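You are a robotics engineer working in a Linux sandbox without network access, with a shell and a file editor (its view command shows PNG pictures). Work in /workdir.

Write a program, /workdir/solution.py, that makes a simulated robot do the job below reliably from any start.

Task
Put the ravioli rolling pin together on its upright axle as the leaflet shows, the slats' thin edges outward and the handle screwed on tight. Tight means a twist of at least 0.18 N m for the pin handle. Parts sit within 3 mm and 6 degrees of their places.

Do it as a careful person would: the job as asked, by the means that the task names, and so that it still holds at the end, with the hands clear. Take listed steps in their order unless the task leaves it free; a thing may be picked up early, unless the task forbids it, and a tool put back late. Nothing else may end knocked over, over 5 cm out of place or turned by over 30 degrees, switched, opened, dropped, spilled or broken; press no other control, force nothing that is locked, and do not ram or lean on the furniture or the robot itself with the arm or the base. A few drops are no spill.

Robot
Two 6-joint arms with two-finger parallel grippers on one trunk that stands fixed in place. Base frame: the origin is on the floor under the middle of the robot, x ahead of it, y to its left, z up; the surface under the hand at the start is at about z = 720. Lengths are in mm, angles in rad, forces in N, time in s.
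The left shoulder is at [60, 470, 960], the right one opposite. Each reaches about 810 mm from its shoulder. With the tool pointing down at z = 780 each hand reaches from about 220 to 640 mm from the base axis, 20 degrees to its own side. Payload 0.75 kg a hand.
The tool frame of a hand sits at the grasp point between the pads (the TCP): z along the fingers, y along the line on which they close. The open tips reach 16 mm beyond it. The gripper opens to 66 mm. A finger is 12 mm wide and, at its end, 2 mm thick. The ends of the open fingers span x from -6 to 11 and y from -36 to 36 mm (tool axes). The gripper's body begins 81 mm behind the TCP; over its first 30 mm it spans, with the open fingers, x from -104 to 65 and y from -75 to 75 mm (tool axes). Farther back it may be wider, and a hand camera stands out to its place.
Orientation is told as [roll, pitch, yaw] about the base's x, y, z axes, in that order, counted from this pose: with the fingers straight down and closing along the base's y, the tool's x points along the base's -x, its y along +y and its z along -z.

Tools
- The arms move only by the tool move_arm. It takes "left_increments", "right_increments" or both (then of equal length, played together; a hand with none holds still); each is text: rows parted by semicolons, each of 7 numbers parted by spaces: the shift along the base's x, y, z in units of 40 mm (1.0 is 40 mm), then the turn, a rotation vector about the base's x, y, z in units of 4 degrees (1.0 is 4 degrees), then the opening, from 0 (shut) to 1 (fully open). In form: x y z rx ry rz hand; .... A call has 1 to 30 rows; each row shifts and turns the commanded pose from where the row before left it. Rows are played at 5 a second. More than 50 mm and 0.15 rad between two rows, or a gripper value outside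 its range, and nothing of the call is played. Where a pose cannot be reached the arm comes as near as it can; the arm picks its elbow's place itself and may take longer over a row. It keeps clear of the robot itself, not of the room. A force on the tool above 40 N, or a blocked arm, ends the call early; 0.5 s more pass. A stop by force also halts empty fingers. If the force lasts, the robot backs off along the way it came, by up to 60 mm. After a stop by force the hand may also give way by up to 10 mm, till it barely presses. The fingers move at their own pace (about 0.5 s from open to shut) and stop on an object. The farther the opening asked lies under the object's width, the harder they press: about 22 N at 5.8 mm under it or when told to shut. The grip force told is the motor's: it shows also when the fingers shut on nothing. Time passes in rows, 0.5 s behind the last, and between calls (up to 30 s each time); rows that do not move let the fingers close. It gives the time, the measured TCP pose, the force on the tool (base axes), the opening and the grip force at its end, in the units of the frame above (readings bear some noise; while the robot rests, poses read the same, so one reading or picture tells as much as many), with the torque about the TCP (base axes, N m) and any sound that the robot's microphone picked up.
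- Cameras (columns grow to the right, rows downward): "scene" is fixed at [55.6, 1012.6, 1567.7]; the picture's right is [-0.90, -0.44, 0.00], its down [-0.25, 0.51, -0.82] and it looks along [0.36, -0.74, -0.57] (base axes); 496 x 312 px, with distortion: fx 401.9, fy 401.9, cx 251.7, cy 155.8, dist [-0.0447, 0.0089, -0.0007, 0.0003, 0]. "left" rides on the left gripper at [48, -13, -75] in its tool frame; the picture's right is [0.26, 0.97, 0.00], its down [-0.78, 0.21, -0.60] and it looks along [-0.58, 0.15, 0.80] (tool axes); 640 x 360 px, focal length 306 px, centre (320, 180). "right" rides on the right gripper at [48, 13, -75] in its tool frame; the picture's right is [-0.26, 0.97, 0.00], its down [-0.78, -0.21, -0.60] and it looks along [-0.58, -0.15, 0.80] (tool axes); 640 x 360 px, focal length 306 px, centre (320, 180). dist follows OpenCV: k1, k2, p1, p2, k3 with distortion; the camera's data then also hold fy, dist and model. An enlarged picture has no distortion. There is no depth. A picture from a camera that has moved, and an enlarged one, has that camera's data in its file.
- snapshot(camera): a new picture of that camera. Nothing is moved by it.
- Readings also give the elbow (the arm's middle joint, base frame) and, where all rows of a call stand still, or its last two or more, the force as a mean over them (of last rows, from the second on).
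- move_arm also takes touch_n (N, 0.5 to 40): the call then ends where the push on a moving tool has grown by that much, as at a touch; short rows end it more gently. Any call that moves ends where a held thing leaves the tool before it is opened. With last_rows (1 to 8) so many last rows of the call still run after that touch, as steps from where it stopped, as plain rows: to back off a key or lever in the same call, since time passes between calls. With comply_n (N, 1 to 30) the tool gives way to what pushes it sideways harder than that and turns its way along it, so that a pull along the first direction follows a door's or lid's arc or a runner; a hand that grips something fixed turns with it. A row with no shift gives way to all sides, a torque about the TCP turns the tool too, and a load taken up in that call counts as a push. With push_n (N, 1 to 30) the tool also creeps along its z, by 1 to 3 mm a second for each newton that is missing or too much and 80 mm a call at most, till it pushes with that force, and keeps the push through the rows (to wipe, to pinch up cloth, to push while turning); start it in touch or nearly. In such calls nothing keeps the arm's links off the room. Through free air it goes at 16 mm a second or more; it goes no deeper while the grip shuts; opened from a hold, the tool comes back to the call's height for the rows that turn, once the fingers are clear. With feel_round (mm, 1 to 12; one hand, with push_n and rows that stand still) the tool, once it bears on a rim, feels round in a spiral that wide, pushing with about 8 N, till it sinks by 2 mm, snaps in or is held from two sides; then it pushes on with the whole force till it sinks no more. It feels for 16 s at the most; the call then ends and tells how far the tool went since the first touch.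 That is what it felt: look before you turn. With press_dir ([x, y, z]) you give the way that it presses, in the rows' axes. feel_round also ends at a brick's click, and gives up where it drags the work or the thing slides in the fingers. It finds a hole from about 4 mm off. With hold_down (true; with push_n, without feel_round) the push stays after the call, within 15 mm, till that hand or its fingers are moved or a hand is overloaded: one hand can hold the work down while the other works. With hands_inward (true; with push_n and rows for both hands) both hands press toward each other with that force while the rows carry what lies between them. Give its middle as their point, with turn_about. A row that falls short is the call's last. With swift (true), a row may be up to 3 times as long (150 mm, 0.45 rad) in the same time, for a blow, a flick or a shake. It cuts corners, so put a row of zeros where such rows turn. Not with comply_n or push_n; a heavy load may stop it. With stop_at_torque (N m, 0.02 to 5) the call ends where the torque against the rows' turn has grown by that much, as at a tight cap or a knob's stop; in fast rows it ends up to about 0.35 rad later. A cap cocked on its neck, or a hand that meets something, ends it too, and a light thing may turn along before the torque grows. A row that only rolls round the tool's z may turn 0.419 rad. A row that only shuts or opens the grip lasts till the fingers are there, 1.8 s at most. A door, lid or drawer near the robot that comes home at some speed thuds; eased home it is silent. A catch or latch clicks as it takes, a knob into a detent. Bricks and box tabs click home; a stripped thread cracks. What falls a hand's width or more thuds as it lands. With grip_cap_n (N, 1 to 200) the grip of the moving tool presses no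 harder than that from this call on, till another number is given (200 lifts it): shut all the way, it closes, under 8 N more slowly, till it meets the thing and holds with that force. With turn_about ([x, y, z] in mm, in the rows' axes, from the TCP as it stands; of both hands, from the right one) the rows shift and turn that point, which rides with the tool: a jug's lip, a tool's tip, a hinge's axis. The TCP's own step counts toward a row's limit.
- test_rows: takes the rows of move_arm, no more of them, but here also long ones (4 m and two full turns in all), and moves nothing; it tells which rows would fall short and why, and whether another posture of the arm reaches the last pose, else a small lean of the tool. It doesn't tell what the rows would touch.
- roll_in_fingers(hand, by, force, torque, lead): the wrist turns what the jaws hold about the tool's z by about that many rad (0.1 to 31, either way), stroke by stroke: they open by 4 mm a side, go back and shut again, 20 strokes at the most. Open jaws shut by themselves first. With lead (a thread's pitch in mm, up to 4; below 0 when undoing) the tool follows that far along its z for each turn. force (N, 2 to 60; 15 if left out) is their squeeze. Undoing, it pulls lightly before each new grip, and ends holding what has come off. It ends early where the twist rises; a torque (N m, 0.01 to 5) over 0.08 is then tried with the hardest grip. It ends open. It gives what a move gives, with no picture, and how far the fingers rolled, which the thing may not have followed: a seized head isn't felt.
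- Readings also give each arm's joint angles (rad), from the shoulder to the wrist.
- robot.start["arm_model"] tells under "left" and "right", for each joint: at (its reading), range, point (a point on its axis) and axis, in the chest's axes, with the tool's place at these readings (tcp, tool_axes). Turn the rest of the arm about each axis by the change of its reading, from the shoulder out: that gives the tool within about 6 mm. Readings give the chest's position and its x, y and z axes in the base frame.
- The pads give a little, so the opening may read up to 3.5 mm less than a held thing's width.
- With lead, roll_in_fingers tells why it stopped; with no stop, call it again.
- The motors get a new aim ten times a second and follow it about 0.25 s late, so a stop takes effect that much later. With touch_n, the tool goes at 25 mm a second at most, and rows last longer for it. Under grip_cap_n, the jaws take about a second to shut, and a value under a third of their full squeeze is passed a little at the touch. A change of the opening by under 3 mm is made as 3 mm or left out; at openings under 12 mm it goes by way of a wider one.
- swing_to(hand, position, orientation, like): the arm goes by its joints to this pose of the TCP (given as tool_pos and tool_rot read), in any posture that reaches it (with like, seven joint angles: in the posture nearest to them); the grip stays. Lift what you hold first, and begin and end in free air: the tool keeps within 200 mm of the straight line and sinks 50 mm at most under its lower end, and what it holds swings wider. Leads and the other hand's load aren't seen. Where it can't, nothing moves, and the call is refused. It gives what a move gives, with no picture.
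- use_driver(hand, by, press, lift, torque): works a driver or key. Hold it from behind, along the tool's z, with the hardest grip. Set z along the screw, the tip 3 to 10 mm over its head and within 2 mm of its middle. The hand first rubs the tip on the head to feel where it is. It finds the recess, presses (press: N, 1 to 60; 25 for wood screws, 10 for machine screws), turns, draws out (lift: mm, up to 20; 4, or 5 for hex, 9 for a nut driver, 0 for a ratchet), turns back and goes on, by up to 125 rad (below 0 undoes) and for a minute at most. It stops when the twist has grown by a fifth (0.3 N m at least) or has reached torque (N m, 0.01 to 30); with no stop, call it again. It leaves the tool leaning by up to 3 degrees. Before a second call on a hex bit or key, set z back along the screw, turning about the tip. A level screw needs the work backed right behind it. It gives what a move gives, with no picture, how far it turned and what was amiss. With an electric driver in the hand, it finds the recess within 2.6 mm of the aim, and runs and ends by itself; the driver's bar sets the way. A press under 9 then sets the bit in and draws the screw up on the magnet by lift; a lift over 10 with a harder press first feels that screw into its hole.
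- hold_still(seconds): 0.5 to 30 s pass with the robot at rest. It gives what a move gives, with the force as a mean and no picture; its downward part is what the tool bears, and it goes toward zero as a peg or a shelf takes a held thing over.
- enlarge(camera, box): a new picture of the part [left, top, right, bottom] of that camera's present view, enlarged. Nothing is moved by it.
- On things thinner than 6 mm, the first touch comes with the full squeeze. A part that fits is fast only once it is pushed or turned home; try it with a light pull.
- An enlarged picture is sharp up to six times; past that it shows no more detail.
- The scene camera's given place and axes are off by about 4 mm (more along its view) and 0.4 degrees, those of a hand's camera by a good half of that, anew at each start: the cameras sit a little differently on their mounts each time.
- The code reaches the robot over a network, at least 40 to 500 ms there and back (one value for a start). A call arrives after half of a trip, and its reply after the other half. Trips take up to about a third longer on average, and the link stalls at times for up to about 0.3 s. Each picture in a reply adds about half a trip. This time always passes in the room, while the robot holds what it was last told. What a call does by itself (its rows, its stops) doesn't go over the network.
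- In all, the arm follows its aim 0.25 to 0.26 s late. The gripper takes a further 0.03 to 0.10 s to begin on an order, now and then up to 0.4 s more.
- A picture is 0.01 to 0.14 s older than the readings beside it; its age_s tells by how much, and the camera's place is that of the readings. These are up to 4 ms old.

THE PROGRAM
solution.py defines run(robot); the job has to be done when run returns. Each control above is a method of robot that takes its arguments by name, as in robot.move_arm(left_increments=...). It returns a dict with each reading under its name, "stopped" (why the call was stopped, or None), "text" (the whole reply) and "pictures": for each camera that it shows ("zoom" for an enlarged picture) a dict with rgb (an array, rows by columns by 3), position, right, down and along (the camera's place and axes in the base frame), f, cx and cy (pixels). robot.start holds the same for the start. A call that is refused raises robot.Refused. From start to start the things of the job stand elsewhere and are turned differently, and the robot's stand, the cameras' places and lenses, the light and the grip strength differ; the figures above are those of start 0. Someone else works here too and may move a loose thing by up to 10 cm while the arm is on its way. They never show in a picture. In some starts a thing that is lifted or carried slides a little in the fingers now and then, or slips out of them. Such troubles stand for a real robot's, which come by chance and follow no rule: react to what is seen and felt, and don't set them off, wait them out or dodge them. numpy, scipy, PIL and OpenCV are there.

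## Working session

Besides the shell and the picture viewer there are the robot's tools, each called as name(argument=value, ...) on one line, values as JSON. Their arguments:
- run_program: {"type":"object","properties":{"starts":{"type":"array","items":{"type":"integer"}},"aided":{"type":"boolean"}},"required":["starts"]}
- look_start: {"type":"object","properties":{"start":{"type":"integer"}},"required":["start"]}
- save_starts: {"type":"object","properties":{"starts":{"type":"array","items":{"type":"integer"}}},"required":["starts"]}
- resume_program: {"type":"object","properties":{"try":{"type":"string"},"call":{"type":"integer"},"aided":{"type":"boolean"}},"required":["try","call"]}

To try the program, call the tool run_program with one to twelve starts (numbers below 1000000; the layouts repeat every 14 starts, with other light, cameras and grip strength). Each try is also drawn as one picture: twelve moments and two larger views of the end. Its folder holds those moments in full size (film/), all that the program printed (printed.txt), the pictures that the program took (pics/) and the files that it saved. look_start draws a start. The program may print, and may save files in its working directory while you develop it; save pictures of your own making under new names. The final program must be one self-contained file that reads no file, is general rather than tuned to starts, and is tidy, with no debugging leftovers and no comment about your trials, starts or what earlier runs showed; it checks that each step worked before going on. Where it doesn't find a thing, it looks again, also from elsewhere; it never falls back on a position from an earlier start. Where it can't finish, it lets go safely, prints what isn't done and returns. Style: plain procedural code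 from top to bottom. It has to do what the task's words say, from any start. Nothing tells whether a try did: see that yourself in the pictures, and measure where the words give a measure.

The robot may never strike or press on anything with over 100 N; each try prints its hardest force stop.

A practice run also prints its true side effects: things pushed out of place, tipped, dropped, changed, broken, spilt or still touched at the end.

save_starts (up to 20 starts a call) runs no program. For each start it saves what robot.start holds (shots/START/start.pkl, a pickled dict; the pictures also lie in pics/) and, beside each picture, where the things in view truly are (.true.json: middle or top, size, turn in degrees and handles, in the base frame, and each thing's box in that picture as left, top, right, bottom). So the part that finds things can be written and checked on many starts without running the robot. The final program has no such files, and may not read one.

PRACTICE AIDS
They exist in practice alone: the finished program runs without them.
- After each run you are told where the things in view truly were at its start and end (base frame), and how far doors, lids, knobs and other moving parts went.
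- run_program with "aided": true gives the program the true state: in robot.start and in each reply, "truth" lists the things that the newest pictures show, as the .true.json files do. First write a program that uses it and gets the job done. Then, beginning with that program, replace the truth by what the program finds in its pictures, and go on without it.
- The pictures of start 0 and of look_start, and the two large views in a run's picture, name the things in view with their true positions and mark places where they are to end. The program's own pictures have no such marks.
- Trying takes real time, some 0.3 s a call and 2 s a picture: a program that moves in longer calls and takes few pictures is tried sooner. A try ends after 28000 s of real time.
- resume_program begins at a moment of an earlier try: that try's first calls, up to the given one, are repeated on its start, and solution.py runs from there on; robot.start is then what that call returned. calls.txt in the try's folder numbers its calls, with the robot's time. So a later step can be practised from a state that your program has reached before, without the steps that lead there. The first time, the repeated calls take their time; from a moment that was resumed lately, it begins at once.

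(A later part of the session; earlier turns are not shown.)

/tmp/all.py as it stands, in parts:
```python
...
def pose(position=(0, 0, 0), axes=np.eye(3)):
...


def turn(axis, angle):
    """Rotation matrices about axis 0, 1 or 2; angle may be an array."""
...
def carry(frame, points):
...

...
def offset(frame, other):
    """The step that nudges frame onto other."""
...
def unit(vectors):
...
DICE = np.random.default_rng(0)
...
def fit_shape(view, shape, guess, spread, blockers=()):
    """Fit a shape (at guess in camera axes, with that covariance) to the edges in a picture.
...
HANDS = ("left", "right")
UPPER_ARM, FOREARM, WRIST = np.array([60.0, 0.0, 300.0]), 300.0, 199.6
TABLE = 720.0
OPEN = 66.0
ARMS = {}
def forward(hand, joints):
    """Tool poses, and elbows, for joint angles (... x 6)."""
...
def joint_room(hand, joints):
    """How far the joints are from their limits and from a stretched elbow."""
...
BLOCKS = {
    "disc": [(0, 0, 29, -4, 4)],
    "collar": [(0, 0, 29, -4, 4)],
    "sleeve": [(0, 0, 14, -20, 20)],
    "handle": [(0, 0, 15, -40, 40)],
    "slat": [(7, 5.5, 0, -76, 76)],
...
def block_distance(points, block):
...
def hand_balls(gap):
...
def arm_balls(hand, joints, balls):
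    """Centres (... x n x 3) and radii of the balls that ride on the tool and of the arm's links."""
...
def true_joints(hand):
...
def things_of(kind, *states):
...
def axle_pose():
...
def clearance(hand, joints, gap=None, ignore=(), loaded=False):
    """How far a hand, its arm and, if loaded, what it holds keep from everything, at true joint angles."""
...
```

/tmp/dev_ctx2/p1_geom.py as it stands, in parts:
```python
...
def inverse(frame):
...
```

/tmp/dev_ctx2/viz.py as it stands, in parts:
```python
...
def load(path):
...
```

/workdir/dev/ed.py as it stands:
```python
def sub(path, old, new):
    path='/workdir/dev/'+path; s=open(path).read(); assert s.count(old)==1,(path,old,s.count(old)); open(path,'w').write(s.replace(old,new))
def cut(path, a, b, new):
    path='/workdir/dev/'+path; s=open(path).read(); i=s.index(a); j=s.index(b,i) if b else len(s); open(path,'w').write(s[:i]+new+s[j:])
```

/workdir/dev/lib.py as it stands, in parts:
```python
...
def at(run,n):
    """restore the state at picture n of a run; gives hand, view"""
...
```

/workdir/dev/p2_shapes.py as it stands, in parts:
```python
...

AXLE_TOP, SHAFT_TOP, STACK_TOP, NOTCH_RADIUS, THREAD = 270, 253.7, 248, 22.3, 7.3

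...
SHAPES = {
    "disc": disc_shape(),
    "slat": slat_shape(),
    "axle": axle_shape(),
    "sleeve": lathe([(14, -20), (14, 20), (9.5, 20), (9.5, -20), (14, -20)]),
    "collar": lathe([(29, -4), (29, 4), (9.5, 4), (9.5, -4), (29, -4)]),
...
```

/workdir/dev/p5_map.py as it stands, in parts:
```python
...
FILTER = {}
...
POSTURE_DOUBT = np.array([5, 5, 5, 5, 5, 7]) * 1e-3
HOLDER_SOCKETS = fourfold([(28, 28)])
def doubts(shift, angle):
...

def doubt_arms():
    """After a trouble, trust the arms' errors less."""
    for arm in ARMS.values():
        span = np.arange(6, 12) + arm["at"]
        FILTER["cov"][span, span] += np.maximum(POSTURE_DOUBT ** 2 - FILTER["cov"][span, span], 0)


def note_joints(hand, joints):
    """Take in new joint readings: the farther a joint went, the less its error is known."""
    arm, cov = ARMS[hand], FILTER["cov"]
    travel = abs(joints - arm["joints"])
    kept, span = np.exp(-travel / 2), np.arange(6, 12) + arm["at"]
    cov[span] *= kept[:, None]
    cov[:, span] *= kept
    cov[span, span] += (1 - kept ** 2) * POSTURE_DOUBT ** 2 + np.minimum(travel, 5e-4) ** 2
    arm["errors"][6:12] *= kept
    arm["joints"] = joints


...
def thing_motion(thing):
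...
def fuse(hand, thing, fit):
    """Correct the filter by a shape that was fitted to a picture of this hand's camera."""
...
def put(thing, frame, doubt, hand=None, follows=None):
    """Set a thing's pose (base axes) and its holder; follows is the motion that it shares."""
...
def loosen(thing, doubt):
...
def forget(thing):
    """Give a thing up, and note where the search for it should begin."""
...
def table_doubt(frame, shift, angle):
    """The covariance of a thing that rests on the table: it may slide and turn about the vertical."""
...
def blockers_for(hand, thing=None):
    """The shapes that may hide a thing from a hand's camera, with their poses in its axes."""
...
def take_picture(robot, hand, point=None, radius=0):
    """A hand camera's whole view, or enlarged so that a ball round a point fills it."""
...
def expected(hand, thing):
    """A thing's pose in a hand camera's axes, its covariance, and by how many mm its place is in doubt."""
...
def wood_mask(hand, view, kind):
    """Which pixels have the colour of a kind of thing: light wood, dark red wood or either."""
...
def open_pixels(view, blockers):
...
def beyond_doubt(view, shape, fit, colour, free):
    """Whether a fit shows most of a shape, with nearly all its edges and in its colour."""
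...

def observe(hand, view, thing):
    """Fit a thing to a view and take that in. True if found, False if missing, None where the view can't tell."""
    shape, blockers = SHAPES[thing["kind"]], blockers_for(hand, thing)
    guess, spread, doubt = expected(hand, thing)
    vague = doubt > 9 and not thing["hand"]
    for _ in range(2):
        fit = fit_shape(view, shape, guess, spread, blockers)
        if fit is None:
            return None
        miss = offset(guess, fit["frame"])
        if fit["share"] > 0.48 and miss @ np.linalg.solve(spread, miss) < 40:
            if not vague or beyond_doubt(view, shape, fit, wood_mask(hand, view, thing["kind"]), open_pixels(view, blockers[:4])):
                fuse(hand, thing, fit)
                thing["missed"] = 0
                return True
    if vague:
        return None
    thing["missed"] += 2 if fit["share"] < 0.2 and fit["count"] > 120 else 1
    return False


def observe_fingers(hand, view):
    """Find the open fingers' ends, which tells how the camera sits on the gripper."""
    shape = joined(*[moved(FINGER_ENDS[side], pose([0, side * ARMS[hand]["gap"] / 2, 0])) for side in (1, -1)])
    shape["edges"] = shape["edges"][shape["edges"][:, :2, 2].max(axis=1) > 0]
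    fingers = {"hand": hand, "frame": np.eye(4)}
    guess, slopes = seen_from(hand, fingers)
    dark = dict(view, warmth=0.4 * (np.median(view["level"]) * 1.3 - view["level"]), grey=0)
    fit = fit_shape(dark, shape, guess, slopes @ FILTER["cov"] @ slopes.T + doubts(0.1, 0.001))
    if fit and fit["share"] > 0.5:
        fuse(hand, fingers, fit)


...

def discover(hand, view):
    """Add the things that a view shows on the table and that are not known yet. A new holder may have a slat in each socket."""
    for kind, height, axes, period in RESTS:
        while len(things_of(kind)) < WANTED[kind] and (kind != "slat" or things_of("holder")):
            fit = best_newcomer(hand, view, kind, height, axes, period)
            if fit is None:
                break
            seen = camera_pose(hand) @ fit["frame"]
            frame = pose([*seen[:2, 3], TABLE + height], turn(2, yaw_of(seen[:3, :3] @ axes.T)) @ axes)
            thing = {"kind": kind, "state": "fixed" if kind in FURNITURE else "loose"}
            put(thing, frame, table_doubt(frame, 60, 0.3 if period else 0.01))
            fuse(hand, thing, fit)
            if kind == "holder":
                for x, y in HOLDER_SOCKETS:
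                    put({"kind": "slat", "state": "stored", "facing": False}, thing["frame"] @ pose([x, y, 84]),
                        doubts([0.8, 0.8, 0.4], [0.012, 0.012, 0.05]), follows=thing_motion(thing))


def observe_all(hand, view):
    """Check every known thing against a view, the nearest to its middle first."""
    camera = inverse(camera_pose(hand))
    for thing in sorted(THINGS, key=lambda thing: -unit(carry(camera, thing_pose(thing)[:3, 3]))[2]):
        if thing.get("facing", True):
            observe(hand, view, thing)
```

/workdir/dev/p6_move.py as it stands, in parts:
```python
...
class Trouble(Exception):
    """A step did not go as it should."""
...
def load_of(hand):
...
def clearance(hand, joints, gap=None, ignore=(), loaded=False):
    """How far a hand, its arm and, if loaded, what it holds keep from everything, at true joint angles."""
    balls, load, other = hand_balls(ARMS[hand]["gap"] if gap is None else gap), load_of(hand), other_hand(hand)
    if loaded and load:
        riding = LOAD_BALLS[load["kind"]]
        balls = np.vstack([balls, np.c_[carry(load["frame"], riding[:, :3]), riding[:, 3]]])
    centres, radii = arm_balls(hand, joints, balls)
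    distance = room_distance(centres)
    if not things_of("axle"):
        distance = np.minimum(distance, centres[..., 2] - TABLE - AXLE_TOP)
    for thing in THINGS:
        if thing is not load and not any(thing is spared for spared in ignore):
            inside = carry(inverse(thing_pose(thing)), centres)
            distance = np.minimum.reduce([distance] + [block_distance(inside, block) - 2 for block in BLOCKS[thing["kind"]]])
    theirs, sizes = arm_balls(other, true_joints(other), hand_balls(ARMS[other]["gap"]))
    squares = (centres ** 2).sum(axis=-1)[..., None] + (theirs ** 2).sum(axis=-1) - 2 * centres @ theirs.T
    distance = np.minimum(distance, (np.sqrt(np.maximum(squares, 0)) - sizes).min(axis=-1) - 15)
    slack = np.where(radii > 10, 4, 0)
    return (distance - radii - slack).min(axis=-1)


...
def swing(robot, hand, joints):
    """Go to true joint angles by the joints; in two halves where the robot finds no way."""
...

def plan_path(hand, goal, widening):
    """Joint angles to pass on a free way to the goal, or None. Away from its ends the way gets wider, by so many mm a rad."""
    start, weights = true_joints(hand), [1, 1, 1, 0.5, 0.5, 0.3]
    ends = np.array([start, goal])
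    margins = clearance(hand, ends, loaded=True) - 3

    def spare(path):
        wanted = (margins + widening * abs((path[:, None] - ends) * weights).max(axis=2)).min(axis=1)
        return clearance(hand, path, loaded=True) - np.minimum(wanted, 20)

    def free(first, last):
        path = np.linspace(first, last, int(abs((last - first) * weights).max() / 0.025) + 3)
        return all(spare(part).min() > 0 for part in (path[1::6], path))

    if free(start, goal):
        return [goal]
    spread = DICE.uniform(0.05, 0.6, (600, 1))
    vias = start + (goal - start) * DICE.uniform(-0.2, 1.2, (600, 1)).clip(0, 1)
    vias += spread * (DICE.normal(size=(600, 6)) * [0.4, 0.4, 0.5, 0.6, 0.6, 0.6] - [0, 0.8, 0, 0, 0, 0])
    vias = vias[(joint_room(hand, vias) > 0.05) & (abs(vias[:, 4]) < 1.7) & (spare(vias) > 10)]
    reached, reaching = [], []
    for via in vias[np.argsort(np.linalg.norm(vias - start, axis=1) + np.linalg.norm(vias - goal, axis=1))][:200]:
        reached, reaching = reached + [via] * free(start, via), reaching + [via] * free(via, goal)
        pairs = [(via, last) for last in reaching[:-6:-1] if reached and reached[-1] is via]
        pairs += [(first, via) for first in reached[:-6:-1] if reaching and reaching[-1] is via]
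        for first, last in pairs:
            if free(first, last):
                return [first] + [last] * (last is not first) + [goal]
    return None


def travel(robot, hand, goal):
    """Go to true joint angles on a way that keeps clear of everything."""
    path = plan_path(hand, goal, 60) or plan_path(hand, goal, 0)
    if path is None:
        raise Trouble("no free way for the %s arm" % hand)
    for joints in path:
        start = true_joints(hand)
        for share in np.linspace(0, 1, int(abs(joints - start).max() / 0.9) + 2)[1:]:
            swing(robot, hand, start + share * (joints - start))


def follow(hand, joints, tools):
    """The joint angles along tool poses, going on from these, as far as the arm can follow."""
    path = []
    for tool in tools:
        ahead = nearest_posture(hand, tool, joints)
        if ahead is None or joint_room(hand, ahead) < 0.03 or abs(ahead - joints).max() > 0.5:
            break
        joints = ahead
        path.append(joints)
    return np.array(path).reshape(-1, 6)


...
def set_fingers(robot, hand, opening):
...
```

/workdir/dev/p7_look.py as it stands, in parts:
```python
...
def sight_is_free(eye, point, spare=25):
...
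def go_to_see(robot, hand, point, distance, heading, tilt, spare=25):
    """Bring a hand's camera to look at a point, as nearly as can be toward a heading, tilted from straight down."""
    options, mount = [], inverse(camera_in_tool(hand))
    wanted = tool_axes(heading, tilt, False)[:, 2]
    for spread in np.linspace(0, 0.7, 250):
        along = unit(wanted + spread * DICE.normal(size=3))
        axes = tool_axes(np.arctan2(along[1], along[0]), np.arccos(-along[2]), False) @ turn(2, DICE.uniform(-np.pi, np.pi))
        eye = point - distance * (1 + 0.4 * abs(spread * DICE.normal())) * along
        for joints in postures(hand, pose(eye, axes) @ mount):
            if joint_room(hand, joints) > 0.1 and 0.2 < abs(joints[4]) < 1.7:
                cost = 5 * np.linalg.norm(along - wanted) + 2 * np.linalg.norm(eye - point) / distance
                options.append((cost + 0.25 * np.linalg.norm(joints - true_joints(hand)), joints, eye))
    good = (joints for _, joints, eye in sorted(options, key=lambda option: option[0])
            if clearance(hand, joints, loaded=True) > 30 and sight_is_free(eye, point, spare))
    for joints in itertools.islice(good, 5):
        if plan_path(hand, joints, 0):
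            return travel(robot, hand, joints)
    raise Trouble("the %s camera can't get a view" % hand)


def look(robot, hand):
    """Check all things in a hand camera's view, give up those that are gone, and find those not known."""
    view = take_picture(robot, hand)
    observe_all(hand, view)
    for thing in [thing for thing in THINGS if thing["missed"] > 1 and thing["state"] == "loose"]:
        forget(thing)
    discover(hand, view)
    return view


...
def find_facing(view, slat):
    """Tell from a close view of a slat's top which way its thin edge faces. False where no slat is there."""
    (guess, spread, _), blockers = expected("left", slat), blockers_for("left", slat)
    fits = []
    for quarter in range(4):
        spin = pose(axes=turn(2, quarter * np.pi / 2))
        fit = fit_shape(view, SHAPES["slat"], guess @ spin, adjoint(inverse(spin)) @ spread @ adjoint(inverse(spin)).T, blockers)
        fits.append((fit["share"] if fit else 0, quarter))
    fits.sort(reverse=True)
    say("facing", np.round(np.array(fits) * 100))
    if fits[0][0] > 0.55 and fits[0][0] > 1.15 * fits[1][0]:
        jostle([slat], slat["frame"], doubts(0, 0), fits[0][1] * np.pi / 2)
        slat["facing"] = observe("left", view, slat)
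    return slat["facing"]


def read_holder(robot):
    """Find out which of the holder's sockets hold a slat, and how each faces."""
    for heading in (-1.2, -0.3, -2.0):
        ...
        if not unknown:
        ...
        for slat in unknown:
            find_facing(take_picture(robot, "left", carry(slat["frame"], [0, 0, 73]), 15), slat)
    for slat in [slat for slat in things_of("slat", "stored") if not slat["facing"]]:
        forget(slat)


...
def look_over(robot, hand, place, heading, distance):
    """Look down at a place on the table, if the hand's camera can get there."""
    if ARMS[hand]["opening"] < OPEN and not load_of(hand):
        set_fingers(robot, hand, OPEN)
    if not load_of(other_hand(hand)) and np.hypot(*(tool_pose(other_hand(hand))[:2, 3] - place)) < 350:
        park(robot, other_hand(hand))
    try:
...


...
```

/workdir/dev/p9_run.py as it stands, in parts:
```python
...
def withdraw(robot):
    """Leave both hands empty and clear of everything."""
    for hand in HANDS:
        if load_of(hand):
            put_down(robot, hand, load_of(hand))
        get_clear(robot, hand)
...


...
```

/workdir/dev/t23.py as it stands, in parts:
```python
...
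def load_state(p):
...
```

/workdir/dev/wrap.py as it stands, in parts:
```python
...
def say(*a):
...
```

```bash
cd /workdir; cat > dev/t25.py <<'E'
exec(open('/workdir/dev/t23.py').read().split("if __name__")[0])
import sys
for d in sorted(glob.glob('/workdir/runs/%s_start*/'%sys.argv[1])):
    log=pickle.load(open(d+'log.pkl','rb'))
    for n,name,k,r in log:
        ex={key:r[key] for key in r if not key.startswith(('left_','right_','chest')) and key not in('stopped','taken','truth','t','stops so far') and 'times; it' not in key and 'joints allow' not in key}
        if ex: print(d.split('/')[-2],n,name,str(ex)[:200],r.get('left_tool_pos'),r.get('left_elbow'))
E
python3 dev/t25.py 027 | cut -c1-300; awk '/MARK part7/{f=1} /MARK part8/{f=0} f' runs/027_start10/say.txt | grep -v '^ \[' | cut -c1-150 | head -50
```

```text
027_start10 61 swing_to {'heard': 'thud', 'stopped (left hand)': 'the held thing left the tool; the commanded pose is now the measured one'} [402.7, 7.9, 977.9] [170.8, 334.0, 1209.8]
027_start10 401 swing_to {'heard': 'thud', 'stopped (left hand)': 'the held thing left the tool; the commanded pose is now the measured one'} [514.9, 63.8, 1064.0] [227.0, 355.0, 1189.0]
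027_start10 454 move_arm {'the left forearm leant on something, up to 6 N': ''} [640.5, 92.9, 751.6] [318.0, 327.9, 1042.9]
027_start10 456 move_arm {'the left forearm leant on something, up to 5 N': ''} [640.9, 91.8, 752.6] [318.0, 327.9, 1042.9]
027_start10 457 move_arm {'the left forearm leant on something, up to 7 N': ''} [639.6, 91.3, 751.7] [318.1, 327.0, 1043.1]
027_start10 458 move_arm {'the left forearm leant on something, up to 5 N': ''} [639.7, 89.9, 752.2] [316.9, 327.0, 1041.9]
027_start10 459 move_arm {'the left forearm leant on something, up to 6 N': ''} [637.8, 88.0, 751.3] [316.9, 325.9, 1041.0]
027_start10 460 move_arm {'the left forearm leant on something, up to 7 N': ''} [637.3, 89.2, 749.4] [316.9, 325.9, 1041.0]
027_start10 461 move_arm {'the left forearm leant on something, up to 8 N': ''} [638.7, 89.1, 750.1] [318.0, 326.1, 1041.2]
027_start10 462 move_arm {'the left forearm leant on something, up to 8 N': ''} [638.4, 90.0, 748.9] [317.2, 326.1, 1041.0]
027_start10 463 move_arm {'the left forearm leant on something, up to 7 N': ''} [638.4, 91.0, 748.2] [317.2, 326.1, 1041.0]
027_start10 464 move_arm {'the left forearm leant on something, up to 7 N': ''} [638.3, 91.1, 748.1] [317.1, 325.1, 1040.9]
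027_start10 466 move_arm {'the left forearm leant on something, up to 5 N': ''} [638.2, 88.5, 749.6] [318.2, 325.8, 1039.9]
027_start10 467 move_arm {'the left forearm leant on something, up to 8 N': ''} [638.1, 90.2, 747.4] [318.3, 327.0, 1039.0]
027_start10 468 move_arm {'the left forearm leant on something, up to 7 N': ''} [639.4, 90.8, 746.9] [319.0, 327.0, 1038.9]
027_start10 469 move_arm {'the left forearm leant on something, up to 5 N': ''} [638.5, 91.8, 745.4] [319.0, 327.0, 1038.9]
027_start10 470 move_arm {'the left forearm leant on something, up to 6 N': ''} [638.3, 91.9, 745.2] [319.0, 327.0, 1038.9]
027_start10 471 move_arm {'the left forearm leant on something, up to 5 N': ''} [639.8, 92.6, 746.0] [319.0, 327.0, 1038.9]
027_start10 472 move_arm {'the left forearm leant on something, up to 6 N': ''} [639.8, 93.0, 745.3] [319.0, 327.0, 1038.9]
027_start10 473 move_arm {'the left forearm leant on something, up to 5 N': ''} [640.7, 92.6, 746.4] [318.1, 327.0, 1039.0]
027_start10 474 move_arm {'the left forearm leant on something, up to 6 N': ''} [639.9, 93.0, 745.7] [318.1, 327.0, 1039.0]
027_start10 475 move_arm {'the left forearm leant on something, up to 6 N': ''} [639.5, 92.9, 745.1] [318.1, 327.0, 1039.0]
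027_start10 478 move_arm {'the left forearm leant on something, up to 5 N': ''} [632.8, 82.7, 793.8] [307.2, 326.9, 1070.1]
027_start12 416 swing_to {'heard': 'thud', 'stopped (left hand)': 'the held thing left the tool; the commanded pose is now the measured one'} [454.2, 25.7, 1006.4] [185.0, 313.0, 1191.2]
027_start12 840 move_arm {'stopped in row 6 (left hand)': 'the held thing left the tool; the commanded pose is now the measured one'} [291.4, 201.8, 771.4] [173.1, 337.2, 1211.0]
027_start12 942 move_arm {'stopped in row 21 (left hand)': 'the held thing left the tool; the commanded pose is now the measured one'} [512.0, 18.4, 1029.2] [182.0, 328.2, 1202.1]
027_start2 1062 move_arm {'left hand out of reach, approached as far as the arm can': 'row 5 (row 5: the arm is stretched; short by 8.0 mm and 0.0 rad)'} [550.7, 95.9, 1123.2] [294.9, 357.0, 1120.1]
027_start5 673 move_arm {'stopped in row 10 (left hand)': 'the force on the tool passed its limit at 40 N (the readings are from after the stop); the commanded pose is now the measured one'} [330.4, 60.0, 739.5] [245.9, 302.0, 1136.0]
027_start6 528 swing_to {'heard': 'thud'} [513.6, 72.1, 1136.8] [247.0, 383.2, 1186.0]
027_start6 565 move_arm {'heard': 'thud, thud'} [493.7, 20.4, 986.3] [292.1, 343.9, 1115.1]
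[498 691s] MARK part7
[501 694s]   obs l collar loose False share 0.14 248 [ 0.1  0.2 -0.1] [0. 0. 0.]
[501 694s]   obs l handle loose False share 1.00 152 [-4.  -4.2 -0.4] [-0.5  0.2 -0.2]
[503 696s]   obs l handle loose False share 0.98 146 [-3.  -4.6 -0.2] [-0.6  0.1 -0.3]
[503 696s]   obs l axle fixed False share 0.47 79 [ 0.2 -0.   0.1] [-0.1  0.1  0.1]
[503 696s]   obs l disc placed False share 0.31 84 [ 0.2  0.2 -1. ] [ 0.  -0.   0.5]
[506 700s]   obs l axle fixed False share 0.45 130 [0.5 0.  0.1] [0.  0.1 0.1]
[535 734s]   obs l slat loose False share 0.00 302 [0.4 0.1 0.3] [-0.  0.  0.]
[556 758s] direct slat 2.84 [428.5 184.5 803.3]
[564 769s]   settle 35.52 -> 1.79 in 2
[565 769s]   obs l slat stored True share 0.80 268 [ 0.2  1.1 -0.2] [-0.   0.2 -0. ]
[567 773s]   settle 12.17 -> 1.59 in 2
[568 773s]   obs l slat stored True share 0.86 264 [ 0.   0.4 -0.8] [0.2 0.2 0.2]
[569 774s]   settle 2.18 -> 0.92 in 1
[571 777s] gap slat 12.30 33.20
[572 781s] seat 1.90 35.27 [0.5 0.6 0.8 1.1 1.2 1.9]
[578 786s]   obs r slat held True share 0.95 133 [-0.3  1.1  0.9] [-0.1  0.5  0.3]
[580 791s]   settle 7.83 -> 2.31 in 1
[584 795s]   obs r slat held True share 0.98 283 [ 3.  -0.9  0. ] [-0.3 -0.7  0.2]
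[584 795s]   obs r disc placed True share 0.87 151 [-0.3  0.9 -0.6] [0.2 0.1 0.2]
[584 795s]   settle 0.76 -> 0.76 in 0
[589 802s]   obs r slat held True share 0.95 241 [ 0.9 -0.5 -2.8] [-0.1  0.3 -0.6]
[589 802s]   obs r disc placed True share 0.86 177 [0.1 0.  0.6] [ 0.3 -0.1  0.2]
[589 802s]   settle 0.76 -> 0.76 in 0
[590 804s] dip 248 239 234.83 [-0.3 -1.6  4.  -0.5 -0.8  0.2] [1.9, -2.0, 1.0]
[591 810s] lower 131.27 128.00 [-0.3  2.7  3.1  0.1  0.1  0. ] [2.1, 0.5, 4.4]
[596 818s] pressed 1.57 [-1.2, 1.7, 4.5]
[598 820s]   obs r handle loose False share 0.43 89 [-0.1 -0.5  0.5] [ 0. -0. -0.]
[598 820s] dis[-8,3,0] sle[-7,3,1] dis[-8,3,0] sle[-7,3,0] dis[-8,3,0] sle[-8,3,0] dis[-8,3,0] sla[18,-71,0] sla[-31,-45,0] sla[-8,2,0] sla[-8,4,0] co
```

```bash
cd /workdir; ls runs/027_start10/v04[4-8]*.jpg; cat > dev/t26.py <<'E'
exec(open('/workdir/dev/t23.py').read().split("if __name__")[0])
for n in (452,455,465):
    try: h,v=at('027:10',n)
    except Exception as e: print(n,e); continue
    q=true_joints('left'); T,el=forward('left',q); w=T[:3,3]-WRIST*T[:3,2]
    print(n,'q',q,'tool',T[:3,3],'z',T[:3,2],'wrist',w,'elbow',el,'axle',axle_pose()[:3,3],'clear',clearance('left',q,None,things_of(None,'loose')))
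    c,r=arm_balls('left',q,hand_balls(66))
    for t in things_of('axle')+things_of(None,'placed')[-1:]:
        d=np.minimum.reduce([block_distance(carry(inverse(t['frame']),c),b) for b in BLOCKS[t['kind']]])-r
        i=np.argsort(d)[:3]; print('  ',t['kind'],i-len(c),d[i],r[i])
    top=carry(axle_pose(),[0,0,270]); u=unit(el-w); s=(top-w)@u; print('  top along forearm from wrist',s,'perp',np.linalg.norm(top-w-s*u),top-w-s*u,'top in tool',carry(inverse(T),top))
    fa=turn(2,q[0])@turn(1,q[1]+q[2])@turn(2,q[3]); print('  top in rolled forearm axes',fa.T@(top-w))
E
python3 dev/t26.py; sed -n '/^\[44[0-9] /,/^\[49[0-9] /p' runs/027_start10/say.txt | cut -c1-150 | head -24
```

```text
runs/027_start10/v0445.jpg
runs/027_start10/v0451.jpg
runs/027_start10/v0453.jpg
runs/027_start10/v0465.jpg
runs/027_start10/v0479.jpg
runs/027_start10/v0483.jpg
runs/027_start10/v0487.jpg
452 [Errno 2] No such file or directory: '/workdir/runs/027_start10/v0452.pkl'
455 [Errno 2] No such file or directory: '/workdir/runs/027_start10/v0455.pkl'
465 q [ 0.5   1.11  1.02  0.85  0.37 -1.11] tool [630.42  93.17 741.6 ] z [ 0.45 -0.56 -0.7 ] wrist [540.47 204.46 880.76] elbow [ 318.26  327.29 1040.55] axle [525.96  23.15 720.25] clear 3.998769873778201
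   axle [-36 -34 -31] [32.08 32.37 33.33] [ 5.7  8.  13. ]
   sleeve [-16 -15 -28] [ 83.51 101.93 107.32] [26. 26. 17.]
  top along forearm from wrist -5.693400970765532 perp 212.54245001790284 [ -18.24 -179.39  112.52] top in tool [-172.96 -122.24 -180.94]
  top in rolled forearm axes [-140.44  -70.72 -143.11]
[445 620s] dragged [-37.5  -5.9 -21.7] [-32.3  -3.1 -21. ] 0 dis[-9,3,0] sle[-8,3,1] dis[-9,3,0] sle[-9,2,1] dis[-9,3,0] sle[-9,3,0] dis[-9,3,0] sla[-
[445 620s] direct disc 0.88 [631.1  82.2 723.9]
[452 629s]   settle 30.99 -> 1.37 in 1
[453 629s]   obs l disc loose True share 0.97 209 [-0.4 -0.1  0.2] [-0.4 -0.  -0.1]
[464 646s]   settle 13.03 -> 6.75 in 11
[465 646s]   obs l disc loose True share 0.90 167 [2.8 0.6 0.2] [-0.2 -0.1  0. ]
[475 661s]   settle 4.77 -> 5.99 in 10
[477 664s] gap disc 56.60 32.80
[479 666s]   obs l disc held True share 0.79 187 [ 0.4 -1.2  0.3] [-0.2  0.  -0.9]
[479 666s] seat 1.65 0.00 [ 0.6  0.6  1.   0.5  0.9 -0.8]
[483 670s]   obs l axle fixed True share 0.71 35 [-0.5  1.  -0.6] [-0.   0.1 -0.3]
[486 675s]   settle 5.48 -> 0.91 in 2
[487 675s]   obs l disc held True share 0.84 187 [ 0.  -0.1 -0. ] [-0.1 -0.  -0.1]
[487 675s]   obs l axle fixed True share 0.74 69 [0.2 0.8 0.7] [-0.2 -0.2  0. ]
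[492 683s]   settle 4.27 -> 0.80 in 5
```

```bash
cd /workdir; cat > dev/t26.py <<'E'
exec(open('/workdir/dev/t23.py').read().split("if __name__")[0])
for n in (453,465):
    h,v=at('027:10',n)
    q=true_joints('left'); T,el=forward('left',q); w=T[:3,3]-WRIST*T[:3,2]
    c,r=arm_balls('left',q,hand_balls(66))
    fa=turn(2,q[0])@turn(1,q[1]+q[2])@turn(2,q[3])
    print(n,q,'wrist',w)
    for t in things_of('slat')+things_of('holder'):
        d=np.minimum.reduce([block_distance(carry(inverse(t['frame']),c),b) for b in BLOCKS[t['kind']]])-r
        i=np.argsort(d)[:2]; top=carry(t['frame'],[0,0,76]); print('  ',t['kind'],top,i-len(c),d[i],r[i],'forearm axes',fa.T@(top-w),'tool',carry(inverse(T),top))
E
python3 dev/t26.py; ls runs/027_start10/film; find / -iname "*vx300*" -o -iname "*aloha*" 2>/dev/null | grep -v ^/proc | head
```

```text
453 [ 0.51  1.08  1.06  0.92  0.37 -1.17] wrist [536.92 203.71 890.18]
   slat [429.25 186.33 879.32] [-6 -7] [44.74 46.14] [38. 38.] forearm axes [ 68.35 -28.11 -80.94] tool [  43.81  -95.76 -229.98]
   slat [481.48 163.62 879.61] [-8 -7] [25.3  25.84] [36. 38.] forearm axes [ 21.03 -40.73 -51.87] tool [   9.44  -68.33 -193.79]
   holder [466.36 201.   795.83] [-12 -22] [38.23 40.13] [12. 17.] forearm axes [ 94.2  -70.75  -3.  ] tool [  97.12  -57.08 -164.98]
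465 [ 0.5   1.11  1.02  0.85  0.37 -1.11] wrist [540.47 204.46 880.76]
   slat [429.17 186.39 879.31] [-6 -7] [41.12 46.66] [38. 38.] forearm axes [ 66.66 -18.41 -89.07] tool [  38.36  -98.58 -238.67]
   slat [481.41 163.7  879.6 ] [-7 -8] [23.96 27.6 ] [38. 36.] forearm axes [ 20.36 -34.03 -59.82] tool [   3.41  -71.63 -202.68]
   holder [466.26 201.07 795.83] [-22 -12] [36.01 40.47] [17. 12.] forearm axes [ 95.49 -59.08 -11.12] tool [  90.55  -61.38 -171.93]
00_0s.png
01_56s.png
02_93s.png
03_150s.png
04_245s.png
05_340s.png
06_519s.png
07_679s.png
08_836s.png
09_1030s.png
10_1205s.png
11_1424s.png
```

```bash
cd /workdir; python3 - <<'E'
import re,numpy as np
for S in range(1,13):
    n=0;bad=[]
    for l in open('runs/027_start%d/say.txt'%S):
        m=re.match(r'\[(\d+) .*obs (\w) (\w+) (\w+) (True|False) share ([\d.]+) (\d+) \[(.*?)\] \[(.*?)\]',l)
        if not m: continue
        sh=float(m[6]); d=np.linalg.norm(np.array(m[8].split(),float))+30*np.radians(np.linalg.norm(np.array(m[9].split(),float)))
        if m[5]=='True':
            n+=1
            if sh<0.48+0.03*min(d,6): bad.append('%s:%s%s/%s %.2f %.1f'%(m[1],m[2],m[3][:3],m[4][:2],sh,d))
        elif sh>0.6: bad.append('F%s:%s%s/%s %.2f %.1f'%(m[1],m[2],m[3][:3],m[4][:2],sh,d))
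    print(S,n,'; '.join(bad)[:700])
E
grep -A3 facing runs/027_start3/say.txt | tr -d '\n' | sed 's/\[[0-9]* [0-9]*s\] facing/\n/g' | cut -c1-60 | head -20
```

```text
1 116 340:laxl/fi 0.53 5.7; 399:laxl/fi 0.57 3.7
2 169 413:rsla/he 0.61 12.9; 924:laxl/fi 0.48 2.8
3 120 51:laxl/fi 0.48 0.5; 91:laxl/fi 0.55 3.8; 246:rdis/he 0.48 0.7; 282:laxl/fi 0.49 2.2
4 113 239:laxl/fi 0.50 1.9; 783:rcol/pl 0.48 1.3; 797:rcol/pl 0.49 1.2
5 91 104:laxl/fi 0.54 2.3; F457:lhol/fi 0.92 16.6; 571:rsla/he 0.50 13.4; 577:rsla/he 0.54 9.4; 590:rsla/he 0.50 19.7; 596:rsla/he 0.62 11.5; 616:rsla/he 0.50 2.8; 664:lsla/he 0.52 44.6; 671:lsla/he 0.53 6.0; 694:lsla/he 0.54 41.6
6 79 540:rsla/he 0.54 39.5; 544:rsla/he 0.49 16.4; 550:rsla/he 0.48 7.7; 553:rsla/he 0.57 17.8
7 109 451:rsla/he 0.65 6.3
8 144 830:laxl/fi 0.49 2.9
9 137 
10 82 F422:lcol/lo 0.71 4.2; F501:lhan/lo 1.00 6.1; F503:lhan/lo 0.98 5.9
11 113 164:laxl/fi 0.48 3.0
12 126 

 [[ 79. 200.] [ 41. 300.] [ 41.   0.] [ 37. 100.]]--
 [[ 74. 200.] [ 27. 300.] [ 22.   0.] [ 20. 100.]]--
 [[ 94. 200.] [ 39.   0.] [ 25. 300.] [ 25. 100.]]--
 [[ 95. 200.] [ 51.   0.] [ 42. 100.] [ 39. 300.]]--
 [[ 19. 100.] [ 17. 200.] [ 11.   0.] [ 11. 300.]]
 [[ 91. 100.] [ 47. 200.] [ 44. 300.] [ 35.   0.]]--
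 [[100. 100.] [ 50. 300.] [ 43.   0.] [ 42. 200.]]--
 [[ 20. 300.] [ 11. 200.] [ 11.   0.] [  6. 100.]]
 [[ 25. 100.] [ 19. 200.] [ 17. 300.] [ 11.   0.]]
 [[  2. 300.] [  2. 100.] [  1. 200.] [  0.   0.]]
 [[ 13.   0.] [  5. 300.] [  4. 200.] [  2. 100.]]
 [[ 28.   0.] [ 23. 200.] [ 20. 100.] [  8. 300.]]
```

```bash
cd /workdir; cat > dev/t27.py <<'E'
exec(open('/workdir/dev/t23.py').read().split("if __name__")[0])
import re,sys
RUN=sys.argv[1]
for d in sorted(glob.glob('/workdir/runs/%s_start*/'%RUN)):
    load_state(d+'state_surveyed.pkl')
    log=pickle.load(open(d+'log.pkl','rb')); o=[]
    for n,name,k,r in log:
        if 'left_joint angles' not in r: continue
        B=[arm_balls(h,np.delete(r[h+'_joint angles'],2)+ARMS[h]['errors'][:6],hand_balls(r[h+'_finger_gap'])) for h in HANDS]
        g=(np.linalg.norm(B[0][0][:,None]-B[1][0],axis=2)-B[0][1][:,None]-B[1][1]).min()
        if g<32: o.append('%d:%.0f'%(n,g))
    print(d.split('/')[-2],' '.join(o)[:300])
E
python3 dev/t27.py 027
```

```text
027_start1 486:27 487:27 488:23 489:27 566:31 725:30 842:32
027_start10 582:32 677:11 678:10 679:5 680:11 681:20 682:11 683:21
027_start11 577:12 578:12 579:7 580:10 581:22 582:15 583:22 673:27 674:27 675:22 676:29 678:28
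027_start12 664:31 753:17 754:17 755:11 756:17 757:27 758:18 759:26
027_start2 407:14 489:31 624:26 692:32 768:19 769:19 770:16 771:14 772:24 773:24 774:22 862:28 863:28 864:24 865:30 867:27 868:31
027_start3 640:27 641:29
027_start4 426:30 470:27 471:30 553:28
027_start5 586:7 605:31 621:9 633:26 646:26 658:27 659:28 687:25 688:26
027_start6 
027_start7 463:29 488:16 489:16 490:11 491:17 492:27 493:16 494:26 583:16 584:16 585:11 586:24 588:20 589:32 672:16 673:16 674:11 675:18 676:27 677:13 678:22 767:12 768:11 769:6 770:20 771:27 772:16
027_start8 577:21 578:21 579:18 580:20 581:29 582:24 583:28 636:26 637:31 678:20 679:19 680:15 681:24 683:24 770:27 771:26 772:24 773:19 774:28 775:31 776:26
027_start9 488:24 489:24 490:22 491:17 492:26 493:28 494:23 617:8 618:8 619:3 620:11 621:21 622:9 623:22 723:32 726:28 820:20 821:19 822:16 823:13 824:23 825:26 826:21
```

```bash
cd /workdir; cat > /tmp/e1.py <<'E'
exec(open('/workdir/dev/ed.py').read())
# ---- map
cut('p5_map.py','def doubt_arms():','def note_joints','''def doubt_arm(hand):
    """Trust an arm's errors less, as after a long move."""
    span = np.arange(6, 12) + ARMS[hand]["at"]
    FILTER["cov"][span, span] += POSTURE_DOUBT ** 2


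''')
cut('p5_map.py','def observe(hand, view, thing):','def observe_fingers','''def observe(hand, view, thing, least=0.48):
    """Fit a thing to a view and take that in. True if found, False if missing, None where the view can't tell.

    At least that share of its edges must show. A last try trusts the map less, and asks for more of them.
    """
    shape, blockers, trusted = SHAPES[thing["kind"]], blockers_for(hand, thing), FILTER["cov"].copy()
    vague = expected(hand, thing)[2] > 9 and not thing["hand"]
    for last in (False, False, True):
        if last:
            doubt_arm(hand)
            loosen(thing, table_doubt(thing["frame"], 4, 0.1) * (thing["state"] == "loose"))
        guess, spread, _ = expected(hand, thing)
        fit = fit_shape(view, shape, guess, spread, blockers)
        if fit is None:
            break
        miss = offset(guess, fit["frame"])
        if fit["share"] > (0.68 if last else least) and miss @ np.linalg.solve(spread, miss) < 40:
            if not vague or beyond_doubt(view, shape, fit, wood_mask(hand, view, thing["kind"]), open_pixels(view, blockers[:4])):
                fuse(hand, thing, fit)
                thing["missed"] = 0
                return True
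    FILTER["cov"] = trusted
    if fit is None or vague:
        return None
    thing["missed"] += 2 if fit["share"] < 0.2 and fit["count"] > 120 else 1
    return False


''')
sub('p5_map.py','''def discover(hand, view):
    """Add the things that a view shows on the table and that are not known yet. A new holder may have a slat in each socket."""
''','''def suppose_slats(holder):
    """Put a slat on the map in each of the holder's sockets that has none; a close look has to confirm it."""
    for x, y in HOLDER_SOCKETS:
        frame = holder["frame"] @ pose([x, y, 84])
        if all(np.linalg.norm((slat["frame"] - frame)[:3, 3]) > 20 for slat in things_of("slat", "stored")):
            put({"kind": "slat", "state": "stored", "facing": False}, frame, doubts([0.8, 0.8, 0.4], [0.012, 0.012, 0.05]),
                follows=thing_motion(holder))


def discover(hand, view):
    """Add the things that a view shows on the table and that are not known yet."""
''')
cut('p5_map.py','''                for x, y in HOLDER_SOCKETS:
                    put(''','def observe_all','''                suppose_slats(thing)


''')
sub('p9_run.py','            doubt_arms()\n','            for hand in HANDS:\n                doubt_arm(hand)\n')
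# ---- moving
sub('p6_move.py','''    if not things_of("axle"):
        distance = np.minimum(distance, centres[..., 2] - TABLE - AXLE_TOP)
''','''    for kind, top in (("axle", AXLE_TOP), ("holder", SLAT_TOPS)):
        if not things_of(kind):
            distance = np.minimum(distance, centres[..., 2] - TABLE - top)
''')
sub('p2_shapes.py','AXLE_TOP, SHAFT_TOP, STACK_TOP, NOTCH_RADIUS, THREAD = 270, 253.7, 248, 22.3, 7.3','AXLE_TOP, SHAFT_TOP, STACK_TOP, SLAT_TOPS, NOTCH_RADIUS, THREAD = 270, 253.7, 248, 160, 22.3, 7.3')
sub('p6_move.py','''    """How far a hand, its arm and, if loaded, what it holds keep from everything, at true joint angles."""
''','''    """How far a hand, its arm and, if loaded, what it holds keep from everything, at true joint angles.

    The other arm also counts along the way that it is about to take with its load.
    """
''')
sub('p6_move.py','''    theirs, sizes = arm_balls(other, true_joints(other), hand_balls(ARMS[other]["gap"]))
    squares = (centres ** 2).sum(axis=-1)[..., None] + (theirs ** 2).sum(axis=-1) - 2 * centres @ theirs.T
    distance = np.minimum(distance, (np.sqrt(np.maximum(squares, 0)) - sizes).min(axis=-1) - 15)
''','''    for posture in [true_joints(other), *(load_of(other) or {}).get("way", ())]:
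        theirs, sizes = arm_balls(other, posture, hand_balls(ARMS[other]["gap"]))
        squares = (centres ** 2).sum(axis=-1)[..., None] + (theirs ** 2).sum(axis=-1) - 2 * centres @ theirs.T
        distance = np.minimum(distance, (np.sqrt(np.maximum(squares, 0)) - sizes).min(axis=-1) - 15)
''')
cut('p6_move.py','def plan_path(hand, goal, widening):','def follow(','''def plan_path(hand, goal, widening):
    """Joint angles to pass on a free way to the goal, or None. Away from its ends the way gets wider, by so many mm a rad.

    Two trees of ways grow from the ends, toward the smallest detours first, till they meet.
    """
    start, weights = true_joints(hand), [1, 1, 1, 0.5, 0.5, 0.3]
    ends = np.array([start, goal])
    margins = clearance(hand, ends, loaded=True) - 3

    def spare(path):
        wanted = (margins + widening * abs((path[:, None] - ends) * weights).max(axis=2)).min(axis=1)
        return clearance(hand, path, loaded=True) - np.minimum(wanted, 20)

    def toward(first, last):
        path = np.linspace(first, last, int(abs((last - first) * weights).max() / 0.025) + 3)
        blocked = np.flatnonzero(spare(path[1:]) <= 0)
        return path[int(0.8 * blocked[0])] if len(blocked) else last

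    if toward(start, goal) is goal:
        return [goal]
    vias = start + (goal - start) * DICE.uniform(-0.2, 1.2, (900, 1)).clip(0, 1)
    vias += DICE.uniform(0.05, 0.7, (900, 1)) * (DICE.normal(size=(900, 6)) * [0.4, 0.4, 0.5, 0.6, 0.6, 0.6] - [0, 0.6, 0, 0, 0, 0])
    vias = vias[(joint_room(hand, vias) > 0.05) & (abs(vias[:, 4]) < 1.7) & (spare(vias) > 10)]
    trees = [[start]], [[goal]]
    for number, via in enumerate(sorted(vias, key=lambda via: np.linalg.norm(via - ends, axis=1).sum())):
        for tree in trees[::(-1) ** number]:
            way = min(tree, key=lambda way: np.linalg.norm((way[-1] - via) * weights))
            via = toward(way[-1], via)
            tree.append(way + [via])
        if trees[0][-1][-1] is trees[1][-1][-1]:
            way, path = trees[0][-1] + trees[1][-1][-2::-1], []
            while len(way) > 1:
                way = way[max(k for k in range(1, len(way)) if k == 1 or toward(way[0], way[k]) is way[k]):]
                path.append(way[0])
            return path
    return None


def try_travel(robot, hand, goal):
    """Go to true joint angles on a way that keeps clear of everything; tells whether there was one."""
    path = plan_path(hand, goal, 60) or plan_path(hand, goal, 0) or []
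    for joints in path:
        start = true_joints(hand)
        for share in np.linspace(0, 1, int(abs(joints - start).max() / 0.9) + 2)[1:]:
            swing(robot, hand, start + share * (joints - start))
    return bool(path)


def travel(robot, hand, goal):
    if not try_travel(robot, hand, goal):
        raise Trouble("no free way for the %s arm" % hand)


''')
# ---- looking
sub('p7_look.py','    for spread in np.linspace(0, 0.7, 250):\n','    for spread in np.linspace(0, 0.9, 900):\n')
cut('p7_look.py','    good = (joints for','def look(','''    gap = None if load_of(hand) else OPEN
    good = (joints for _, joints, eye in sorted(options, key=lambda option: option[0])
            if clearance(hand, joints, gap, loaded=True) > 22 and sight_is_free(eye, point, spare))
    if not any(try_travel(robot, hand, joints) for joints in itertools.islice(good, 4)):
        raise Trouble("the %s camera can't get a view" % hand)
    if gap and ARMS[hand]["opening"] < OPEN:
        set_fingers(robot, hand, OPEN)


''')
sub('p7_look.py','''    """Bring a hand's camera to look at a point, as nearly as can be toward a heading, tilted from straight down."""
''','''    """Bring a hand's camera to look at a point, as nearly as can be toward a heading, tilted from straight down.

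    Empty fingers are opened, for shut ones hide much of the picture.
    """
''')
sub('p7_look.py','''    if ARMS[hand]["opening"] < OPEN and not load_of(hand):
        set_fingers(robot, hand, OPEN)
    if not load_of(other''','''    if not load_of(other''')
sub('p7_look.py','''    """Tell from a close view of a slat's top which way its thin edge faces. False where no slat is there."""''','''    """Tell from a close view of a slat's top whether it is there, and which way its thin edge faces."""''')
sub('p7_look.py','''        slat["facing"] = observe("left", view, slat)
    return slat["facing"]
''','''        slat["facing"] = bool(observe("left", view, slat))
    elif 0 < fits[0][0] < 0.4:
        slat["missed"] += 1
''')
sub('p7_look.py','fits.append((fit["share"] if fit else 0, quarter))','fits.append((max(fit["share"], 0.01) if fit else 0, quarter))')
sub('p7_look.py','''            find_facing(take_picture(robot, "left", carry(slat["frame"], [0, 0, 73]), 15), slat)
    for slat in [slat for slat in things_of("slat", "stored") if not slat["facing"]]:
        forget(slat)
''','''            find_facing(take_picture(robot, "left", carry(slat["frame"], [0, 0, 73]), 15), slat)
            if slat["missed"] > 1:
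                forget(slat)
''')
E
python3 /tmp/e1.py; grep -n "facing" dev/p[5-9]*.py | cut -c1-150
```

```text
dev/p5_map.py:391:            put({"kind": "slat", "state": "stored", "facing": False}, frame, doubts([0.8, 0.8, 0.4], [0.012, 0.012, 0.05]),
dev/p5_map.py:415:        if thing.get("facing", True):
dev/p7_look.py:62:def find_facing(view, slat):
dev/p7_look.py:71:    say("facing", np.round(np.array(fits) * 100))
dev/p7_look.py:74:        slat["facing"] = bool(observe("left", view, slat))
dev/p7_look.py:82:        unknown = [slat for slat in things_of("slat", "stored") if not slat["facing"]]
dev/p7_look.py:89:            find_facing(take_picture(robot, "left", carry(slat["frame"], [0, 0, 73]), 15), slat)
dev/p8_work.py:589:    facing = np.arctan2(*(point - ARMS[hand]["shoulder"])[1::-1])
dev/p8_work.py:593:        start = tool_for(point, facing + aside - angle / 2, lean, camera_above)
```

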